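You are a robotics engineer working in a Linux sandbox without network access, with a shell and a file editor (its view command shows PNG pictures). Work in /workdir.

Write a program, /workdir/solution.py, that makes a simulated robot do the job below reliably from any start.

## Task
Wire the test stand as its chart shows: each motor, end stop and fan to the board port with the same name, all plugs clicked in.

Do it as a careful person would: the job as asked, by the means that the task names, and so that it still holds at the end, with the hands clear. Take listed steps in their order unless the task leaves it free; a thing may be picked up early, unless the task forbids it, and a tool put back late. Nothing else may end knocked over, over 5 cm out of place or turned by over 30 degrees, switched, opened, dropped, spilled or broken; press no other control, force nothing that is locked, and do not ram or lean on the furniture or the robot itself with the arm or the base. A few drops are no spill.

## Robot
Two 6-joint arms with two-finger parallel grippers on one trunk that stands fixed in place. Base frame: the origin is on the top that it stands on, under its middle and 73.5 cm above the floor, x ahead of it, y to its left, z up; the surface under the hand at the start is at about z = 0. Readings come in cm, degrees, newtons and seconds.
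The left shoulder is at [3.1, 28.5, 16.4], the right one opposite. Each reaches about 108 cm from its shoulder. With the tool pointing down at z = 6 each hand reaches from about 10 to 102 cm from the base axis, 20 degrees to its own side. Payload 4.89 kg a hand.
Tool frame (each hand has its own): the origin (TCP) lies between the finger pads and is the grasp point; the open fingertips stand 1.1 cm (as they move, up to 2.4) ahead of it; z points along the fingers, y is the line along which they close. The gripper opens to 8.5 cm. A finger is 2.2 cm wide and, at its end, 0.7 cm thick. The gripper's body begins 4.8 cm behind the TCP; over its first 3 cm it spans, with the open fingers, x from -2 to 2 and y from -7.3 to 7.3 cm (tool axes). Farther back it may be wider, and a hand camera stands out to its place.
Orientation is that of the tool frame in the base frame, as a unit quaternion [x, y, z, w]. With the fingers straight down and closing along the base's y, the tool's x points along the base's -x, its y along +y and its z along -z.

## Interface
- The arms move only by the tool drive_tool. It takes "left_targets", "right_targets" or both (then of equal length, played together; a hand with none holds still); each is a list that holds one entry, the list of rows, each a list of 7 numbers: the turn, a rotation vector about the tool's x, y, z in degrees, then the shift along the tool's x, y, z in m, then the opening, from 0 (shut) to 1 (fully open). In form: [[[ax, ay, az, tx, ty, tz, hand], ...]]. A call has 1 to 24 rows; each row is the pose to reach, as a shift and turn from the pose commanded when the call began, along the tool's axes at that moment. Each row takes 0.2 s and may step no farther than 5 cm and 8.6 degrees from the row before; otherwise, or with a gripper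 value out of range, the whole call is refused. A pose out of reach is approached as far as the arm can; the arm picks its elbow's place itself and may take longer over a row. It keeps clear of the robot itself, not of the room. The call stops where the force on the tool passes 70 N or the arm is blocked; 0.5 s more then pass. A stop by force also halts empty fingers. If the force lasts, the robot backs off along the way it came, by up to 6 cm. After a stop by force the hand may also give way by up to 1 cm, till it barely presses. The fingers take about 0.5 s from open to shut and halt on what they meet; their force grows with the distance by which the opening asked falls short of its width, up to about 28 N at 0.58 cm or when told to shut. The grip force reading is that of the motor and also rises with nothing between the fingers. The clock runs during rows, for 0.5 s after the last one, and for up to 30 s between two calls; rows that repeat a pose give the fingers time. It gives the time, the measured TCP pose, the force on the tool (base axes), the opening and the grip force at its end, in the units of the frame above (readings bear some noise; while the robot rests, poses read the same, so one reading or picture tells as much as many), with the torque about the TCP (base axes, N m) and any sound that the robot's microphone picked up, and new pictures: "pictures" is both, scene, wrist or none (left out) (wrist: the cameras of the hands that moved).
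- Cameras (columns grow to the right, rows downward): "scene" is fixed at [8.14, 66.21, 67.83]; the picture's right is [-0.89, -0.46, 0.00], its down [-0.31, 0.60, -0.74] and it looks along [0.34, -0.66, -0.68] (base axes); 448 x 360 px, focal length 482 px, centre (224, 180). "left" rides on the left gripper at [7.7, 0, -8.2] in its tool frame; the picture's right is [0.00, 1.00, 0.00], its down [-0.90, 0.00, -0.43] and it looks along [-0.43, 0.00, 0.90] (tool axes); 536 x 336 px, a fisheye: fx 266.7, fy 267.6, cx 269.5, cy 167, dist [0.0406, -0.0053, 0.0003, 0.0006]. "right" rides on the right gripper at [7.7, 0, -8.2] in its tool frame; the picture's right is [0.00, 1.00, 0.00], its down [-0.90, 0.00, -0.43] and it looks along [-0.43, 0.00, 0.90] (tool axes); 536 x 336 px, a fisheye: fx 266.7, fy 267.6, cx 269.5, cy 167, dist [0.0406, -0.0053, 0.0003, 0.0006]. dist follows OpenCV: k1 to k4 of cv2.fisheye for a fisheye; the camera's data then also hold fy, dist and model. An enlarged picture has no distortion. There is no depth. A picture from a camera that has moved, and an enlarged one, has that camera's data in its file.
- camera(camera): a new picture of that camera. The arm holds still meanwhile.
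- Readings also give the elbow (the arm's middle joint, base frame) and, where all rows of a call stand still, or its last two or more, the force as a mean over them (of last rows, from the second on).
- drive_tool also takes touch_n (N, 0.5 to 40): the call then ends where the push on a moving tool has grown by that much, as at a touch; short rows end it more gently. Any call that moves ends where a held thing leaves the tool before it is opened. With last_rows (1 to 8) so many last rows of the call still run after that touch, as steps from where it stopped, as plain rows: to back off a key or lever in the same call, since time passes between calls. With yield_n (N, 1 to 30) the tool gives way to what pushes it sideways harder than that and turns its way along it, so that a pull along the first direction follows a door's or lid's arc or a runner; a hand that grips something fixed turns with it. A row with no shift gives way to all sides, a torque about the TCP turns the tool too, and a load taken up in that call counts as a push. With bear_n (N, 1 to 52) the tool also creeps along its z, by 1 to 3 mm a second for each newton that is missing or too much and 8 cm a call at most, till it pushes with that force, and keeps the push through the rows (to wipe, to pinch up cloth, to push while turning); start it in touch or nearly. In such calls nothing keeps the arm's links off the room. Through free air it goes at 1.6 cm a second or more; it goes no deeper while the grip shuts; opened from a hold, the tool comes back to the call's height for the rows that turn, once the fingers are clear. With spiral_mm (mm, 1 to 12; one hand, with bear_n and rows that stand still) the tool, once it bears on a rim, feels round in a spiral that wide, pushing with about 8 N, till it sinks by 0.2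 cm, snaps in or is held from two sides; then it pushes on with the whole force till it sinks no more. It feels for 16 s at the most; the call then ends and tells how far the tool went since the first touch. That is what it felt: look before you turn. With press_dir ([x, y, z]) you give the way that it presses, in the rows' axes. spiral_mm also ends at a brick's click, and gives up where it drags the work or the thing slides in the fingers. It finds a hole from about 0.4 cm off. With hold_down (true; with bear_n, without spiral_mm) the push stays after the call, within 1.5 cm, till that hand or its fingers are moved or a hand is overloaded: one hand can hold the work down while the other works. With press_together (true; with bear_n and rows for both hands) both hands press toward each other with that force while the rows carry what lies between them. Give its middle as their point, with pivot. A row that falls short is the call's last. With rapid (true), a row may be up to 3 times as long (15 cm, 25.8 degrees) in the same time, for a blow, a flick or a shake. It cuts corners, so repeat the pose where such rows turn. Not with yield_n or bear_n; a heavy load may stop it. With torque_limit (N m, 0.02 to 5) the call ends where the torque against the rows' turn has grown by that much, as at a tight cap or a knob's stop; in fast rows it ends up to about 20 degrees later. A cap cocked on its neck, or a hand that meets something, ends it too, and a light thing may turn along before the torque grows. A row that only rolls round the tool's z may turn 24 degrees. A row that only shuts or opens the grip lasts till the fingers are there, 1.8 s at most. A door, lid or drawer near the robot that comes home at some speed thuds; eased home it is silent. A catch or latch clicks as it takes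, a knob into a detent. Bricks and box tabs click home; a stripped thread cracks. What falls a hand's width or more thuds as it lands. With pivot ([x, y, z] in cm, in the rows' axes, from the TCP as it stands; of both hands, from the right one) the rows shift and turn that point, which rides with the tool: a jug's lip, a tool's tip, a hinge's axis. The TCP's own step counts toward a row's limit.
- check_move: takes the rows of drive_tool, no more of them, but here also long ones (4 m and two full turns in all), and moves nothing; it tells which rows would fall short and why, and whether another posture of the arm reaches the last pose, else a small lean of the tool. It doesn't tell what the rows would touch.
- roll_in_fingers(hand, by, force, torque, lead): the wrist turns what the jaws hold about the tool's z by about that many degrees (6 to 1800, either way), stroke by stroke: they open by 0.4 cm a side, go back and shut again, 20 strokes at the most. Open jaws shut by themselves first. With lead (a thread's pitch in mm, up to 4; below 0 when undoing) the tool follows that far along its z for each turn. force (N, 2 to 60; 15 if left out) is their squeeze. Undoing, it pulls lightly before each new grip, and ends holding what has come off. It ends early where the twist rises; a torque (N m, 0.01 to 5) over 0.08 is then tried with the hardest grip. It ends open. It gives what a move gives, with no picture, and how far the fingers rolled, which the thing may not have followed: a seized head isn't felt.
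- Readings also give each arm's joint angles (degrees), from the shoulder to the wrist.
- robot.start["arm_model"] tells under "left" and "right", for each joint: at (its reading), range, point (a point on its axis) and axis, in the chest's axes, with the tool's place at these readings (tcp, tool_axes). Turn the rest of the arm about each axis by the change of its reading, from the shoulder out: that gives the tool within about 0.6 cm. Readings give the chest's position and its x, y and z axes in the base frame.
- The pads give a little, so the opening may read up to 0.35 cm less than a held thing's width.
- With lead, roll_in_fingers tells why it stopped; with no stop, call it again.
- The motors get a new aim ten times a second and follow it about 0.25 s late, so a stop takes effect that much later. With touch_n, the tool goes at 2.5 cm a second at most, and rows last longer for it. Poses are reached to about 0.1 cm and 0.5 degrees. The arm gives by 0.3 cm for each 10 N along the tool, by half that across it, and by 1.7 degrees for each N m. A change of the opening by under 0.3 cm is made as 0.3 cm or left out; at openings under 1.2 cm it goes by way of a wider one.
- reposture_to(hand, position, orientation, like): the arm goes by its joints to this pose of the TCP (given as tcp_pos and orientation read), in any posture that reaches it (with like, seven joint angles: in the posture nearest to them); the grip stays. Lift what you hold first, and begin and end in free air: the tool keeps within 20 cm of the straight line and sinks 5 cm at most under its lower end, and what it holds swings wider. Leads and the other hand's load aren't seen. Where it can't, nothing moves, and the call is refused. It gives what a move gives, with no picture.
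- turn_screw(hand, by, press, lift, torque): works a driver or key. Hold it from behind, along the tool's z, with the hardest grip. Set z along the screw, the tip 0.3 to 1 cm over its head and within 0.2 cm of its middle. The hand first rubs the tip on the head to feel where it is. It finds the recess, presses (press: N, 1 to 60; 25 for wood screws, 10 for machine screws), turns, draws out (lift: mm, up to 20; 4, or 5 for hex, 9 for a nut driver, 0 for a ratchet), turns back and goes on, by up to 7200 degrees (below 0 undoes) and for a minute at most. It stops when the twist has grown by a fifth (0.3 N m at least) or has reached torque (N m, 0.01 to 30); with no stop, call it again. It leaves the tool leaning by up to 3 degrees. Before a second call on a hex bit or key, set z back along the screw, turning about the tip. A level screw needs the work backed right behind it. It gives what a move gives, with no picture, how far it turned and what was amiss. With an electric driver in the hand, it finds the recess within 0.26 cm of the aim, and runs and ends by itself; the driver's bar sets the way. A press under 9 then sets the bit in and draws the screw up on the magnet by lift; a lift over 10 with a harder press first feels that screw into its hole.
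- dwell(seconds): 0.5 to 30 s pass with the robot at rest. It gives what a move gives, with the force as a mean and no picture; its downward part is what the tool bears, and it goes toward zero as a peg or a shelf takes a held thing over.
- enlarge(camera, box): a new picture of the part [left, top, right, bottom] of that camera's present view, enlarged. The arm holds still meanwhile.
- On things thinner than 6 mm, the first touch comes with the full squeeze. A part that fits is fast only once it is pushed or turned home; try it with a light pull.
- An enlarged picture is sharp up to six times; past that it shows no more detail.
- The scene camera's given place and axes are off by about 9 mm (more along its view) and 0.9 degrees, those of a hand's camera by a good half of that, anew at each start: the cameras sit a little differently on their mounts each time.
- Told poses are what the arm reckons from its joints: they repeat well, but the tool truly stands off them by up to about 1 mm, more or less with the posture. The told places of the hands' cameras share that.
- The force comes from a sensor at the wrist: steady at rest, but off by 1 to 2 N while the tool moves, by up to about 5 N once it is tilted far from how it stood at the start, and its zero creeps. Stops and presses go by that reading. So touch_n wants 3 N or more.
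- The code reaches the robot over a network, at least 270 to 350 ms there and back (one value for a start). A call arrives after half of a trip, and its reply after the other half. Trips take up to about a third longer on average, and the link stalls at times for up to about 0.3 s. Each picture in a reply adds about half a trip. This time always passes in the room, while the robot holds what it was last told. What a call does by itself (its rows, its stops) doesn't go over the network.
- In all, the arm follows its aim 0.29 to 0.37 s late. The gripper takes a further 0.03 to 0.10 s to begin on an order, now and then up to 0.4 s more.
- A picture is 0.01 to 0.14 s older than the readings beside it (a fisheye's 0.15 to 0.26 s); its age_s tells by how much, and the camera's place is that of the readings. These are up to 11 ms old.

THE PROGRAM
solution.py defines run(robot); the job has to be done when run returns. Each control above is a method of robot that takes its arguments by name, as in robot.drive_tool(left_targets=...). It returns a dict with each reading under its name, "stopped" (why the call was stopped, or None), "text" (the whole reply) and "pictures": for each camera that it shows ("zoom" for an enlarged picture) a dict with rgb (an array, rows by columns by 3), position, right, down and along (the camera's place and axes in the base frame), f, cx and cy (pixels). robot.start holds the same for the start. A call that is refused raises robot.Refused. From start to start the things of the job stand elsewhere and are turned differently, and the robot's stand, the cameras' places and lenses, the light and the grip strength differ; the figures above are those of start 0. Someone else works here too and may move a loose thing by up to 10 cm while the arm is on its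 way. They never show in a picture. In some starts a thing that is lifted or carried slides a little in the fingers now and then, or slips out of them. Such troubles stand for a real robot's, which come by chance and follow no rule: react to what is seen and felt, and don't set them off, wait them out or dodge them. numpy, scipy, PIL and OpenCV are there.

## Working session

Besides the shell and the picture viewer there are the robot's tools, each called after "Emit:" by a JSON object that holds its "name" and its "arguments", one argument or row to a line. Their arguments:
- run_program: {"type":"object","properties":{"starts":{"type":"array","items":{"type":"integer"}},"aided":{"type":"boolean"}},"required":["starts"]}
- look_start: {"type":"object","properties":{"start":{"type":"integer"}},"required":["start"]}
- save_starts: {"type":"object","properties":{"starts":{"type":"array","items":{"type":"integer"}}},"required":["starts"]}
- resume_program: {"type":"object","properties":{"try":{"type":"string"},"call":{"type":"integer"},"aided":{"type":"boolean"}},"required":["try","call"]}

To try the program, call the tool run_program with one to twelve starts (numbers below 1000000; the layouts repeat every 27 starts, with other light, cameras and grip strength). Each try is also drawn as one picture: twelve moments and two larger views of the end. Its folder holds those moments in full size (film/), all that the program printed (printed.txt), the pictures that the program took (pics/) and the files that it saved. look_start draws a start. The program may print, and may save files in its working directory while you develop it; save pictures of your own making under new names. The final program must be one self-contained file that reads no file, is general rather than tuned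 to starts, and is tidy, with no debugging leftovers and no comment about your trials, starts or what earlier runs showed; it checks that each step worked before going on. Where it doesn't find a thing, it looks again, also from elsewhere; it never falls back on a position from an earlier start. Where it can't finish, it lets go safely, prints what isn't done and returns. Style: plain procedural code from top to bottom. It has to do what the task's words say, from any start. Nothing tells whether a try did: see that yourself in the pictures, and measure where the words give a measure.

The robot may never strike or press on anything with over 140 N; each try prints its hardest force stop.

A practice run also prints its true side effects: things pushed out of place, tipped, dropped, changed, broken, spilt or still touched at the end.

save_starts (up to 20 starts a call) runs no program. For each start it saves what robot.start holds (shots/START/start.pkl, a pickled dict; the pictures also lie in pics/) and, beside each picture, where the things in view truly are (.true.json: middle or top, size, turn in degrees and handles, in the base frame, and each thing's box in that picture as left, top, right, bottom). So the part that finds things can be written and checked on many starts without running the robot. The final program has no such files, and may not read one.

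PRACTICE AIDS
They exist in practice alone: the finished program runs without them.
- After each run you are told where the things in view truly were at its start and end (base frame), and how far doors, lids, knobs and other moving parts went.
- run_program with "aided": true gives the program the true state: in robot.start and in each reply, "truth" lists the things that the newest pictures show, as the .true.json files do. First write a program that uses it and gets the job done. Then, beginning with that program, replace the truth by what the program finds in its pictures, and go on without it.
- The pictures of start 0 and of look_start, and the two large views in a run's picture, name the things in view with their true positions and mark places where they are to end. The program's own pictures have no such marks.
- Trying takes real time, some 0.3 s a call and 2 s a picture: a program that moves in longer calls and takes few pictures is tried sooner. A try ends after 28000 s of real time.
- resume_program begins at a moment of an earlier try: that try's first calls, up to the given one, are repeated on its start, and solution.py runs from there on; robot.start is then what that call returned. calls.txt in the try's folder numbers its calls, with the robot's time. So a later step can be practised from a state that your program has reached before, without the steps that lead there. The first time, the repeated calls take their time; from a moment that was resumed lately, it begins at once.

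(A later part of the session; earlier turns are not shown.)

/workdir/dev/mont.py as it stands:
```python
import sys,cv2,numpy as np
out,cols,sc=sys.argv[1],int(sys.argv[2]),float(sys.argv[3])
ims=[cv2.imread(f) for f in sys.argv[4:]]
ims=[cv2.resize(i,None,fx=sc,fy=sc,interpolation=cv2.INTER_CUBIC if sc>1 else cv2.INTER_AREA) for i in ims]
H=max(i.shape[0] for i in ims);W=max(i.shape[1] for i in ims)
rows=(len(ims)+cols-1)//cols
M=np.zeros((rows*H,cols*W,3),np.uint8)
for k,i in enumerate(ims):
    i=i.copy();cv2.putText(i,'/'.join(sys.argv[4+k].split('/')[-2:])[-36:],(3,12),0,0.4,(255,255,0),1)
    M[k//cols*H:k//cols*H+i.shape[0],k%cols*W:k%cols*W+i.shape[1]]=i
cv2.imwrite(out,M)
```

Emit:
{"name": "run_program", "arguments": {
  "starts": [1,2,3,5,7,9,11,12,17,21,22,23]
}}

```text
start 1: the program ran to its end; ended at 17 s after 17 calls; force stops 0; side effects: none; picture: runs/009_start1/film.png
truly, at the start (base frame, cm): red fan lead middle [20.9, 10.3, 0.4]; red lead plug middle [30.3, 12.7, 0.6], turned -85.0 degrees; red lead plug middle [30.4, 8.9, 0.6], turned -86.0 degrees; yellow end stop lead middle [20.0, -26.3, 0.3]; yellow lead plug middle [28.1, -21.8, 0.6], turned -75.0 degrees; yellow lead plug middle [29.8, -25.2, 0.6], turned -75.0 degrees; black motor lead middle [25.0, 4.8, 0.3]; black lead plug middle [34.3, 3.4, 0.6], turned -109.0 degrees; black lead plug middle [33.4, -0.1, 0.6], turned -109.0 degrees; black motor lead middle [28.1, 30.2, 0.2]; black lead plug middle [37.4, 32.8, 0.6], turned -86.0 degrees; black lead plug middle [37.7, 29.0, 0.6], turned -86.0 degrees; black motor lead middle [28.0, -3.2, 0.2]; black lead plug middle [37.5, -4.4, 0.6], turned -108.0 degrees; black lead plug middle [36.3, -8.0, 0.6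], turned -108.0 degrees; black motor lead middle [13.0, -24.5, 0.2]
truly, at the end (base frame, cm): red fan lead middle [20.9, 10.3, 0.4]; red lead plug middle [30.3, 12.7, 0.6], turned -85.0 degrees; red lead plug middle [30.4, 8.9, 0.6], turned -86.0 degrees; yellow end stop lead middle [20.0, -26.3, 0.3]; yellow lead plug middle [28.1, -21.8, 0.6], turned -75.0 degrees; yellow lead plug middle [29.8, -25.2, 0.6], turned -75.0 degrees; black motor lead middle [25.0, 4.8, 0.3]; black lead plug middle [34.3, 3.4, 0.6], turned -109.0 degrees; black lead plug middle [33.4, -0.1, 0.6], turned -109.0 degrees; black motor lead middle [28.1, 30.2, 0.2]; black lead plug middle [37.4, 32.8, 0.6], turned -86.0 degrees; black lead plug middle [37.7, 29.0, 0.6], turned -86.0 degrees; black motor lead middle [28.0, -3.2, 0.2]; black lead plug middle [37.5, -4.4, 0.6], turned -108.0 degrees; black lead plug middle [36.3, -8.0, 0.6], turned -108.0 degrees; black motor lead middle [13.0, -24.5, 0.2]

start 2: the program ran to its end; ended at 18 s after 17 calls; force stops 0; side effects: none; picture: runs/009_start2/film.png
truly, at the start (base frame, cm): red fan lead middle [23.4, 11.6, 0.2]; red lead plug middle [33.0, 12.4, 0.6], turned -97.0 degrees; red lead plug middle [32.5, 8.6, 0.6], turned -97.0 degrees; yellow end stop lead middle [21.8, -15.9, 0.2]; yellow lead plug middle [30.8, -19.1, 0.6], turned -121.0 degrees; yellow lead plug middle [28.8, -22.4, 0.6], turned -121.0 degrees; black motor lead middle [28.6, 0.8, 0.2]; black lead plug middle [37.9, 3.1, 0.6], turned -87.0 degrees; black lead plug middle [38.1, -0.7, 0.6], turned -87.0 degrees; black motor lead middle [24.7, 23.3, 0.3]; black lead plug middle [32.2, 29.5, 0.6], turned -61.0 degrees; black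 lead plug middle [33.8, 26.0, 0.6], turned -60.0 degrees; black motor lead middle [20.9, -6.6, 0.2]; black lead plug middle [29.7, -2.6, 0.6], turned -77.0 degrees; black lead plug middle [30.5, -6.3, 0.6], turned -77.0 degrees; black motor lead middle [24.5, -31.2, 0.2]
truly, at the end (base frame, cm): red fan lead middle [23.4, 11.6, 0.2]; red lead plug middle [33.0, 12.4, 0.6], turned -97.0 degrees; red lead plug middle [32.5, 8.6, 0.6], turned -97.0 degrees; yellow end stop lead middle [21.8, -15.9, 0.2]; yellow lead plug middle [30.8, -19.1, 0.6], turned -121.0 degrees; yellow lead plug middle [28.8, -22.4, 0.6], turned -121.0 degrees; black motor lead middle [28.6, 0.8, 0.2]; black lead plug middle [37.9, 3.1, 0.6], turned -87.0 degrees; black lead plug middle [38.1, -0.7, 0.6], turned -87.0 degrees; black motor lead middle [24.7, 23.3, 0.3]; black lead plug middle [32.2, 29.5, 0.6], turned -61.0 degrees; black lead plug middle [33.8, 26.0, 0.6], turned -60.0 degrees; black motor lead middle [20.9, -6.6, 0.2]; black lead plug middle [29.7, -2.6, 0.6], turned -77.0 degrees; black lead plug middle [30.5, -6.3, 0.6], turned -77.0 degrees; black motor lead middle [24.5, -31.2, 0.2]

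start 3: the program ran to its end; ended at 17 s after 17 calls; force stops 0; side effects: none; picture: runs/009_start3/film.png
truly, at the start (base frame, cm): red fan lead middle [16.8, 5.4, 0.2]; red lead plug middle [26.4, 6.7, 0.6], turned -94.0 degrees; red lead plug middle [26.1, 2.9, 0.6], turned -94.0 degrees; yellow end stop lead middle [21.7, -30.6, 0.3]; yellow lead plug middle [29.6, -24.9, 0.6], turned -66.0 degrees; yellow lead plug middle [31.0, -28.5, 0.6], turned -64.0 degrees; black motor lead middle [25.7, 0.6, 0.2]; black lead plug middle [33.4, 6.7, 0.6], turned -91.0 degrees; black lead plug middle [33.3, 2.9, 0.6], turned -91.0 degrees; black motor lead middle [19.5, 25.4, 0.2]; black lead plug middle [28.5, 21.8, 0.6], turned -123.0 degrees; black lead plug middle [26.4, 18.6, 0.6], turned -123.0 degrees; black motor lead middle [16.1, -9.4, 0.2]; black lead plug middle [25.5, -7.5, 0.6], turned -90.0 degrees; black lead plug middle [25.5, -11.3, 0.6], turned -90.0 degrees; black motor lead middle [23.3, -36.8, 0.3]
truly, at the end (base frame, cm): red fan lead middle [16.8, 5.4, 0.2]; red lead plug middle [26.4, 6.7, 0.6], turned -94.0 degrees; red lead plug middle [26.1, 2.9, 0.6], turned -94.0 degrees; yellow end stop lead middle [21.7, -30.6, 0.3]; yellow lead plug middle [29.6, -24.9, 0.6], turned -66.0 degrees; yellow lead plug middle [31.0, -28.5, 0.6], turned -64.0 degrees; black motor lead middle [25.7, 0.6, 0.2]; black lead plug middle [33.4, 6.7, 0.6], turned -91.0 degrees; black lead plug middle [33.3, 2.9, 0.6], turned -91.0 degrees; black motor lead middle [19.5, 25.4, 0.2]; black lead plug middle [28.5, 21.8, 0.6], turned -123.0 degrees; black lead plug middle [26.4, 18.6, 0.6], turned -123.0 degrees; black motor lead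 middle [16.1, -9.4, 0.2]; black lead plug middle [25.5, -7.5, 0.6], turned -90.0 degrees; black lead plug middle [25.5, -11.3, 0.6], turned -90.0 degrees; black motor lead middle [23.3, -36.8, 0.3]

start 5: the program ran to its end; ended at 17 s after 17 calls; force stops 0; side effects: none; picture: runs/009_start5/film.png
truly, at the start (base frame, cm): red fan lead middle [20.3, 12.7, 0.2]; red lead plug middle [29.6, 10.5, 0.6], turned -115.0 degrees; red lead plug middle [28.0, 7.1, 0.6], turned -115.0 degrees; yellow end stop lead middle [27.3, -23.7, 0.2]; yellow lead plug middle [36.0, -20.3, 0.6], turned -73.0 degrees; yellow lead plug middle [37.1, -23.9, 0.6], turned -73.0 degrees; black motor lead middle [28.6, 0.3, 0.2]; black lead plug middle [37.8, 3.0, 0.6], turned -85.0 degrees; black lead plug middle [38.1, -0.7, 0.6], turned -85.0 degrees; black motor lead middle [25.3, 28.1, 0.2]; black lead plug middle [34.6, 30.5, 0.6], turned -86.0 degrees; black lead plug middle [34.8, 26.7, 0.6], turned -86.0 degrees; black motor lead middle [26.1, -13.5, 0.3]; black lead plug middle [34.8, -9.2, 0.6], turned -76.0 degrees; black lead plug middle [35.6, -13.0, 0.6], turned -76.0 degrees; black motor lead middle [20.6, -29.5, 0.2]
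truly, at the end (base frame, cm): red fan lead middle [20.3, 12.7, 0.2]; red lead plug middle [29.6, 10.5, 0.6], turned -115.0 degrees; red lead plug middle [28.0, 7.1, 0.6], turned -115.0 degrees; yellow end stop lead middle [27.3, -23.7, 0.2]; yellow lead plug middle [36.0, -20.3, 0.6], turned -73.0 degrees; yellow lead plug middle [37.1, -23.9, 0.6], turned -73.0 degrees; black motor lead middle [28.6, 0.3, 0.2]; black lead plug middle [37.8, 3.0, 0.6], turned -85.0 degrees; black lead plug middle [38.1, -0.7, 0.6], turned -85.0 degrees; black motor lead middle [25.3, 28.1, 0.2]; black lead plug middle [34.6, 30.5, 0.6], turned -86.0 degrees; black lead plug middle [34.8, 26.7, 0.6], turned -86.0 degrees; black motor lead middle [26.1, -13.5, 0.3]; black lead plug middle [34.8, -9.2, 0.6], turned -76.0 degrees; black lead plug middle [35.6, -13.0, 0.6], turned -76.0 degrees; black motor lead middle [20.6, -29.5, 0.2]

start 7: the program ran to its end; ended at 17 s after 17 calls; force stops 0; side effects: none; picture: runs/009_start7/film.png
truly, at the start (base frame, cm): red fan lead middle [24.5, 12.8, 0.2]; red lead plug middle [32.8, 17.4, 0.6], turned -72.0 degrees; red lead plug middle [34.2, 13.9, 0.6], turned -72.0 degrees; yellow end stop lead middle [21.9, -16.0, 0.2]; yellow lead plug middle [31.5, -15.0, 0.6], turned -96.0 degrees; yellow lead plug middle [31.1, -18.8, 0.6], turned -96.0 degrees; black motor lead middle [17.8, 9.7, 0.4]; black lead plug middle [27.5, 9.6, 0.6], turned -101.0 degrees; black lead plug middle [26.5, 5.9, 0.6], turned -101.0 degrees; black motor lead middle [20.8, 31.0, 0.2]; black lead plug middle [28.9, 36.2, 0.6], turned -69.0 degrees; black lead plug middle [30.3, 32.7, 0.6], turned -69.0 degrees; black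 motor lead middle [19.5, -4.5, 0.2]; black lead plug middle [26.8, 1.8, 0.6], turned -61.0 degrees; black lead plug middle [28.7, -1.5, 0.6], turned -61.0 degrees; black motor lead middle [17.3, -24.8, 0.2]
truly, at the end (base frame, cm): red fan lead middle [24.5, 12.8, 0.2]; red lead plug middle [32.8, 17.4, 0.6], turned -72.0 degrees; red lead plug middle [34.2, 13.9, 0.6], turned -72.0 degrees; yellow end stop lead middle [21.9, -16.0, 0.2]; yellow lead plug middle [31.5, -15.0, 0.6], turned -96.0 degrees; yellow lead plug middle [31.1, -18.8, 0.6], turned -96.0 degrees; black motor lead middle [17.8, 9.7, 0.4]; black lead plug middle [27.5, 9.6, 0.6], turned -101.0 degrees; black lead plug middle [26.5, 5.9, 0.6], turned -101.0 degrees; black motor lead middle [20.8, 31.0, 0.2]; black lead plug middle [28.9, 36.2, 0.6], turned -69.0 degrees; black lead plug middle [30.3, 32.7, 0.6], turned -69.0 degrees; black motor lead middle [19.5, -4.5, 0.2]; black lead plug middle [26.8, 1.8, 0.6], turned -61.0 degrees; black lead plug middle [28.7, -1.5, 0.6], turned -61.0 degrees; black motor lead middle [17.3, -24.8, 0.2]

start 9: the program ran to its end; ended at 18 s after 17 calls; force stops 0; side effects: none; picture: runs/009_start9/film.png
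truly, at the start (base frame, cm): red fan lead middle [27.9, 11.9, 0.2]; red lead plug middle [36.4, 16.4, 0.6], turned -74.0 degrees; red lead plug middle [37.5, 12.7, 0.6], turned -74.0 degrees; yellow end stop lead middle [29.3, -25.2, 0.2]; yellow lead plug middle [37.5, -20.2, 0.6], turned -70.0 degrees; yellow lead plug middle [38.8, -23.8, 0.6], turned -70.0 degrees; black motor lead middle [23.4, 4.6, 0.2]; black lead plug middle [31.9, 9.6, 0.6], turned -70.0 degrees; black lead plug middle [32.7, 5.9, 0.6], turned -70.0 degrees; black motor lead middle [17.8, 27.7, 0.2]; black lead plug middle [26.8, 31.1, 0.6], turned -81.0 degrees; black lead plug middle [27.4, 27.3, 0.6], turned -81.0 degrees; black motor lead middle [20.4, -2.3, 0.2]; black lead plug middle [29.3, -0.2, 0.6], turned -86.0 degrees; black lead plug middle [30.2, -3.4, 0.6], turned -91.0 degrees; black motor lead middle [20.3, -26.9, 0.3]
truly, at the end (base frame, cm): red fan lead middle [27.9, 11.9, 0.2]; red lead plug middle [36.4, 16.4, 0.6], turned -74.0 degrees; red lead plug middle [37.5, 12.7, 0.6], turned -74.0 degrees; yellow end stop lead middle [29.3, -25.2, 0.2]; yellow lead plug middle [37.5, -20.2, 0.6], turned -70.0 degrees; yellow lead plug middle [38.8, -23.8, 0.6], turned -70.0 degrees; black motor lead middle [23.4, 4.6, 0.2]; black lead plug middle [31.9, 9.6, 0.6], turned -70.0 degrees; black lead plug middle [32.7, 5.9, 0.6], turned -70.0 degrees; black motor lead middle [17.8, 27.7, 0.2]; black lead plug middle [26.8, 31.1, 0.6], turned -81.0 degrees; black lead plug middle [27.4, 27.3, 0.6], turned -81.0 degrees; black motor lead middle [20.4, -2.3, 0.2]; black lead plug middle [29.3, -0.2, 0.6], turned -86.0 degrees; black lead plug middle [30.2, -3.4, 0.6],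 turned -91.0 degrees; black motor lead middle [20.3, -26.9, 0.3]

start 11: the program ran to its end; ended at 17 s after 17 calls; force stops 0; side effects: none; picture: runs/009_start11/film.png
truly, at the start (base frame, cm): red fan lead middle [21.1, 12.6, 0.2]; red lead plug middle [30.3, 9.6, 0.6], turned -120.0 degrees; red lead plug middle [28.4, 6.4, 0.6], turned -121.0 degrees; yellow end stop lead middle [28.4, -15.2, 0.2]; yellow lead plug middle [37.8, -17.3, 0.6], turned -114.0 degrees; yellow lead plug middle [36.2, -20.7, 0.6], turned -114.0 degrees; black motor lead middle [28.5, 2.5, 0.2]; black lead plug middle [37.0, 6.9, 0.6], turned -73.0 degrees; black lead plug middle [38.1, 3.3, 0.6], turned -73.0 degrees; black motor lead middle [25.5, 26.1, 0.2]; black lead plug middle [32.8, 32.3, 0.6], turned -60.0 degrees; black lead plug middle [34.7, 29.0, 0.6], turned -60.0 degrees; black motor lead middle [28.9, -9.4, 0.2]; black lead plug middle [36.6, -8.6, 0.6], turned -65.0 degrees; black lead plug middle [38.2, -12.1, 0.6], turned -65.0 degrees; black motor lead middle [19.6, -26.7, 0.2]
truly, at the end (base frame, cm): red fan lead middle [21.1, 12.6, 0.2]; red lead plug middle [30.3, 9.6, 0.6], turned -120.0 degrees; red lead plug middle [28.4, 6.4, 0.6], turned -121.0 degrees; yellow end stop lead middle [28.4, -15.2, 0.2]; yellow lead plug middle [37.8, -17.3, 0.6], turned -114.0 degrees; yellow lead plug middle [36.2, -20.7, 0.6], turned -114.0 degrees; black motor lead middle [28.5, 2.5, 0.2]; black lead plug middle [37.0, 6.9, 0.6], turned -73.0 degrees; black lead plug middle [38.1, 3.3, 0.6], turned -73.0 degrees; black motor lead middle [25.5, 26.1, 0.2]; black lead plug middle [32.8, 32.3, 0.6], turned -60.0 degrees; black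 lead plug middle [34.7, 29.0, 0.6], turned -60.0 degrees; black motor lead middle [28.9, -9.4, 0.2]; black lead plug middle [36.6, -8.6, 0.6], turned -65.0 degrees; black lead plug middle [38.2, -12.1, 0.6], turned -65.0 degrees; black motor lead middle [19.6, -26.7, 0.2]

start 12: the program ran to its end; ended at 19 s after 17 calls; force stops 0; side effects: none; picture: runs/009_start12/film.png
truly, at the start (base frame, cm): red fan lead middle [26.8, 20.1, 0.2]; red lead plug middle [36.4, 21.4, 0.6], turned -94.0 degrees; red lead plug middle [36.1, 17.6, 0.6], turned -94.0 degrees; yellow end stop lead middle [29.6, -8.2, 0.3]; yellow lead plug middle [39.0, -10.2, 0.6], turned -113.0 degrees; yellow lead plug middle [37.4, -13.6, 0.6], turned -113.0 degrees; black motor lead middle [20.5, 12.6, 0.2]; black lead plug middle [30.0, 13.8, 0.6], turned -94.0 degrees; black lead plug middle [29.8, 10.0, 0.6], turned -94.0 degrees; black motor lead middle [26.9, 34.8, 0.4]; black lead plug middle [34.2, 40.9, 0.6], turned -67.0 degrees; black lead plug middle [36.5, 37.0, 0.6], turned -65.0 degrees; black motor lead middle [29.9, 6.2, 0.2]; black lead plug middle [37.1, 12.6, 0.6], turned -62.0 degrees; black lead plug middle [38.9, 9.3, 0.6], turned -62.0 degrees; black motor lead middle [24.9, -26.6, 0.2]
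truly, at the end (base frame, cm): red fan lead middle [26.8, 20.1, 0.2]; red lead plug middle [36.4, 21.4, 0.6], turned -94.0 degrees; red lead plug middle [36.1, 17.6, 0.6], turned -94.0 degrees; yellow end stop lead middle [29.6, -8.2, 0.3]; yellow lead plug middle [39.0, -10.2, 0.6], turned -113.0 degrees; yellow lead plug middle [37.4, -13.6, 0.6], turned -113.0 degrees; black motor lead middle [20.5, 12.6, 0.2]; black lead plug middle [30.0, 13.8, 0.6], turned -94.0 degrees; black lead plug middle [29.8, 10.0, 0.6], turned -94.0 degrees; black motor lead middle [26.9, 34.8, 0.4]; black lead plug middle [34.2, 40.9, 0.6], turned -67.0 degrees; black lead plug middle [36.5, 37.0, 0.6], turned -65.0 degrees; black motor lead middle [29.9, 6.2, 0.2]; black lead plug middle [37.1, 12.6, 0.6], turned -62.0 degrees; black lead plug middle [38.9, 9.3, 0.6], turned -62.0 degrees; black motor lead middle [24.9, -26.6, 0.2]

start 17: the program ran to its end; ended at 18 s after 17 calls; force stops 0; side effects: none; picture: runs/009_start17/film.png
truly, at the start (base frame, cm): red fan lead middle [18.3, 18.5, 0.2]; red lead plug middle [27.8, 16.8, 0.6], turned -112.0 degrees; red lead plug middle [26.4, 13.2, 0.6], turned -112.0 degrees; yellow end stop lead middle [23.2, -13.3, 0.2]; yellow lead plug middle [32.7, -14.8, 0.6], turned -111.0 degrees; yellow lead plug middle [31.3, -18.4, 0.6], turned -111.0 degrees; black motor lead middle [16.3, 9.5, 0.2]; black lead plug middle [25.5, 6.9, 0.6], turned -117.0 degrees; black lead plug middle [23.8, 3.5, 0.6], turned -117.0 degrees; black motor lead middle [15.8, 29.8, 0.2]; black lead plug middle [24.0, 34.9, 0.6], turned -70.0 degrees; black lead plug middle [25.3, 31.3, 0.6], turned -70.0 degrees; black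 motor lead middle [24.3, -3.7, 0.2]; black lead plug middle [33.3, -0.4, 0.6], turned -81.0 degrees; black lead plug middle [33.9, -4.1, 0.6], turned -81.0 degrees; black motor lead middle [12.6, -24.8, 0.2]
truly, at the end (base frame, cm): red fan lead middle [18.3, 18.5, 0.2]; red lead plug middle [27.8, 16.8, 0.6], turned -112.0 degrees; red lead plug middle [26.4, 13.2, 0.6], turned -112.0 degrees; yellow end stop lead middle [23.2, -13.3, 0.2]; yellow lead plug middle [32.7, -14.8, 0.6], turned -111.0 degrees; yellow lead plug middle [31.3, -18.4, 0.6], turned -111.0 degrees; black motor lead middle [16.3, 9.5, 0.2]; black lead plug middle [25.5, 6.9, 0.6], turned -117.0 degrees; black lead plug middle [23.8, 3.5, 0.6], turned -117.0 degrees; black motor lead middle [15.8, 29.8, 0.2]; black lead plug middle [24.0, 34.9, 0.6], turned -70.0 degrees; black lead plug middle [25.3, 31.3, 0.6], turned -70.0 degrees; black motor lead middle [24.3, -3.7, 0.2]; black lead plug middle [33.3, -0.4, 0.6], turned -81.0 degrees; black lead plug middle [33.9, -4.1, 0.6], turned -81.0 degrees; black motor lead middle [12.6, -24.8, 0.2]

start 21: the program ran to its end; ended at 18 s after 17 calls; force stops 0; side effects: none; picture: runs/009_start21/film.png
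truly, at the start (base frame, cm): red fan lead middle [20.3, 9.0, 0.2]; red lead plug middle [29.8, 10.4, 0.6], turned -93.0 degrees; red lead plug middle [29.7, 6.6, 0.6], turned -93.0 degrees; yellow end stop lead middle [29.3, -11.6, 0.2]; yellow lead plug middle [37.9, -7.5, 0.6], turned -76.0 degrees; yellow lead plug middle [38.9, -11.1, 0.6], turned -76.0 degrees; black motor lead middle [29.0, 2.9, 0.5]; black lead plug middle [36.5, 9.3, 0.6], turned -72.0 degrees; black lead plug middle [37.7, 5.7, 0.6], turned -72.0 degrees; black motor lead middle [26.1, 20.7, 0.2]; black lead plug middle [32.7, 27.6, 0.6], turned -54.0 degrees; black lead plug middle [34.9, 24.5, 0.6], turned -55.0 degrees; black motor lead middle [29.8, 2.1, 0.2]; black lead plug middle [39.3, 1.3, 0.6], turned -106.0 degrees; black lead plug middle [38.3, -2.4, 0.6], turned -106.0 degrees; black motor lead middle [29.9, -31.6, 0.2]
truly, at the end (base frame, cm): red fan lead middle [20.3, 9.0, 0.2]; red lead plug middle [29.8, 10.4, 0.6], turned -93.0 degrees; red lead plug middle [29.7, 6.6, 0.6], turned -93.0 degrees; yellow end stop lead middle [29.3, -11.6, 0.2]; yellow lead plug middle [37.9, -7.5, 0.6], turned -76.0 degrees; yellow lead plug middle [38.9, -11.1, 0.6], turned -76.0 degrees; black motor lead middle [29.0, 2.9, 0.5]; black lead plug middle [36.5, 9.3, 0.6], turned -72.0 degrees; black lead plug middle [37.7, 5.7, 0.6], turned -72.0 degrees; black motor lead middle [26.1, 20.7, 0.2]; black lead plug middle [32.7, 27.6, 0.6], turned -54.0 degrees; black lead plug middle [34.9, 24.5, 0.6], turned -55.0 degrees; black motor lead middle [29.8, 2.1, 0.2]; black lead plug middle [39.3, 1.3, 0.6], turned -106.0 degrees; black lead plug middle [38.3, -2.4, 0.6], turned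 -106.0 degrees; black motor lead middle [29.9, -31.6, 0.2]

start 22: the program ran to its end; ended at 16 s after 17 calls; force stops 0; side effects: none; picture: runs/009_start22/film.png
truly, at the start (base frame, cm): red fan lead middle [26.5, -3.5, 0.2]; red lead plug middle [34.8, 1.4, 0.6], turned -70.0 degrees; red lead plug middle [36.1, -2.1, 0.6], turned -70.0 degrees; yellow end stop lead middle [21.7, -30.7, 0.4]; yellow lead plug middle [31.1, -32.2, 0.6], turned -108.0 degrees; yellow lead plug middle [30.3, -34.0, 0.6], turned -102.0 degrees; black motor lead middle [29.7, -9.3, 0.2]; black lead plug middle [38.8, -6.2, 0.6], turned -83.0 degrees; black lead plug middle [39.3, -10.0, 0.6], turned -83.0 degrees; black motor lead middle [15.9, 15.1, 0.2]; black lead plug middle [25.2, 17.7, 0.6], turned -86.0 degrees; black lead plug middle [25.5, 13.9, 0.6], turned -86.0 degrees; black motor lead middle [20.4, -16.9, 0.2]; black lead plug middle [29.5, -13.7, 0.6], turned -82.0 degrees; black lead plug middle [30.0, -17.5, 0.6], turned -82.0 degrees; black motor lead middle [24.5, -45.9, 0.2]
truly, at the end (base frame, cm): red fan lead middle [26.5, -3.5, 0.2]; red lead plug middle [34.8, 1.4, 0.6], turned -70.0 degrees; red lead plug middle [36.1, -2.1, 0.6], turned -70.0 degrees; yellow end stop lead middle [21.7, -30.7, 0.4]; yellow lead plug middle [31.1, -32.2, 0.6], turned -108.0 degrees; yellow lead plug middle [30.3, -34.0, 0.6], turned -102.0 degrees; black motor lead middle [29.7, -9.3, 0.2]; black lead plug middle [38.8, -6.2, 0.6], turned -83.0 degrees; black lead plug middle [39.3, -10.0, 0.6], turned -83.0 degrees; black motor lead middle [15.9, 15.1, 0.2]; black lead plug middle [25.2, 17.7, 0.6], turned -86.0 degrees; black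 lead plug middle [25.5, 13.9, 0.6], turned -86.0 degrees; black motor lead middle [20.4, -16.9, 0.2]; black lead plug middle [29.5, -13.7, 0.6], turned -82.0 degrees; black lead plug middle [30.0, -17.5, 0.6], turned -82.0 degrees; black motor lead middle [24.5, -45.9, 0.2]

start 23: the program ran to its end; ended at 18 s after 17 calls; force stops 0; side effects: none; picture: runs/009_start23/film.png
truly, at the start (base frame, cm): red fan lead middle [25.1, -0.6, 0.2]; red lead plug middle [34.7, 0.7, 0.6], turned -94.0 degrees; red lead plug middle [34.4, -3.1, 0.6], turned -94.0 degrees; yellow end stop lead middle [19.9, -29.3, 0.4]; yellow lead plug middle [30.1, -31.2, 0.6], turned -109.0 degrees; yellow lead plug middle [27.0, -34.7, 0.6], turned -109.0 degrees; black motor lead middle [21.2, -8.6, 0.2]; black lead plug middle [30.6, -6.8, 0.6], turned -91.0 degrees; black lead plug middle [30.6, -10.6, 0.6], turned -91.0 degrees; black motor lead middle [29.6, 21.6, 0.2]; black lead plug middle [39.1, 20.1, 0.6], turned -111.0 degrees; black lead plug middle [37.7, 16.5, 0.6], turned -111.0 degrees; black motor lead middle [29.2, -18.5, 0.2]; black lead plug middle [37.6, -17.5, 0.6], turned -71.0 degrees; black lead plug middle [38.8, -21.0, 0.6], turned -71.0 degrees; black motor lead middle [24.9, -41.1, 0.2]
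truly, at the end (base frame, cm): red fan lead middle [25.1, -0.6, 0.2]; red lead plug middle [34.7, 0.7, 0.6], turned -94.0 degrees; red lead plug middle [34.4, -3.1, 0.6], turned -94.0 degrees; yellow end stop lead middle [19.9, -29.3, 0.4]; yellow lead plug middle [30.1, -31.2, 0.6], turned -109.0 degrees; yellow lead plug middle [27.0, -34.7, 0.6], turned -109.0 degrees; black motor lead middle [21.2, -8.6, 0.2]; black lead plug middle [30.6, -6.8, 0.6], turned -91.0 degrees; black lead plug middle [30.6, -10.6, 0.6], turned -91.0 degrees; black motor lead middle [29.6, 21.6, 0.2]; black lead plug middle [39.1, 20.1, 0.6], turned -111.0 degrees; black lead plug middle [37.7, 16.5, 0.6], turned -111.0 degrees; black motor lead middle [29.2, -18.5, 0.2]; black lead plug middle [37.6, -17.5, 0.6], turned -71.0 degrees; black lead plug middle [38.8, -21.0, 0.6], turned -71.0 degrees; black motor lead middle [24.9, -41.1, 0.2]
```

```bash
cd /workdir
cd runs; python3 ../dev/mont.py ../v/a.png 6 0.6 $(for s in 1 2 3 5 7 9 11 12 17 21 22 23; do echo 009_start$s/oaright_zoom.png 009_start$s/obleft_zoom.png; done); python3 ../dev/mont.py ../v/b.png 6 0.6 $(for s in 1 2 3 5 7 9 11 12 17 21 22 23; do echo 009_start$s/s0right_zoom.png 009_start$s/s0left_zoom.png; done)
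```

```text
(no output)
```

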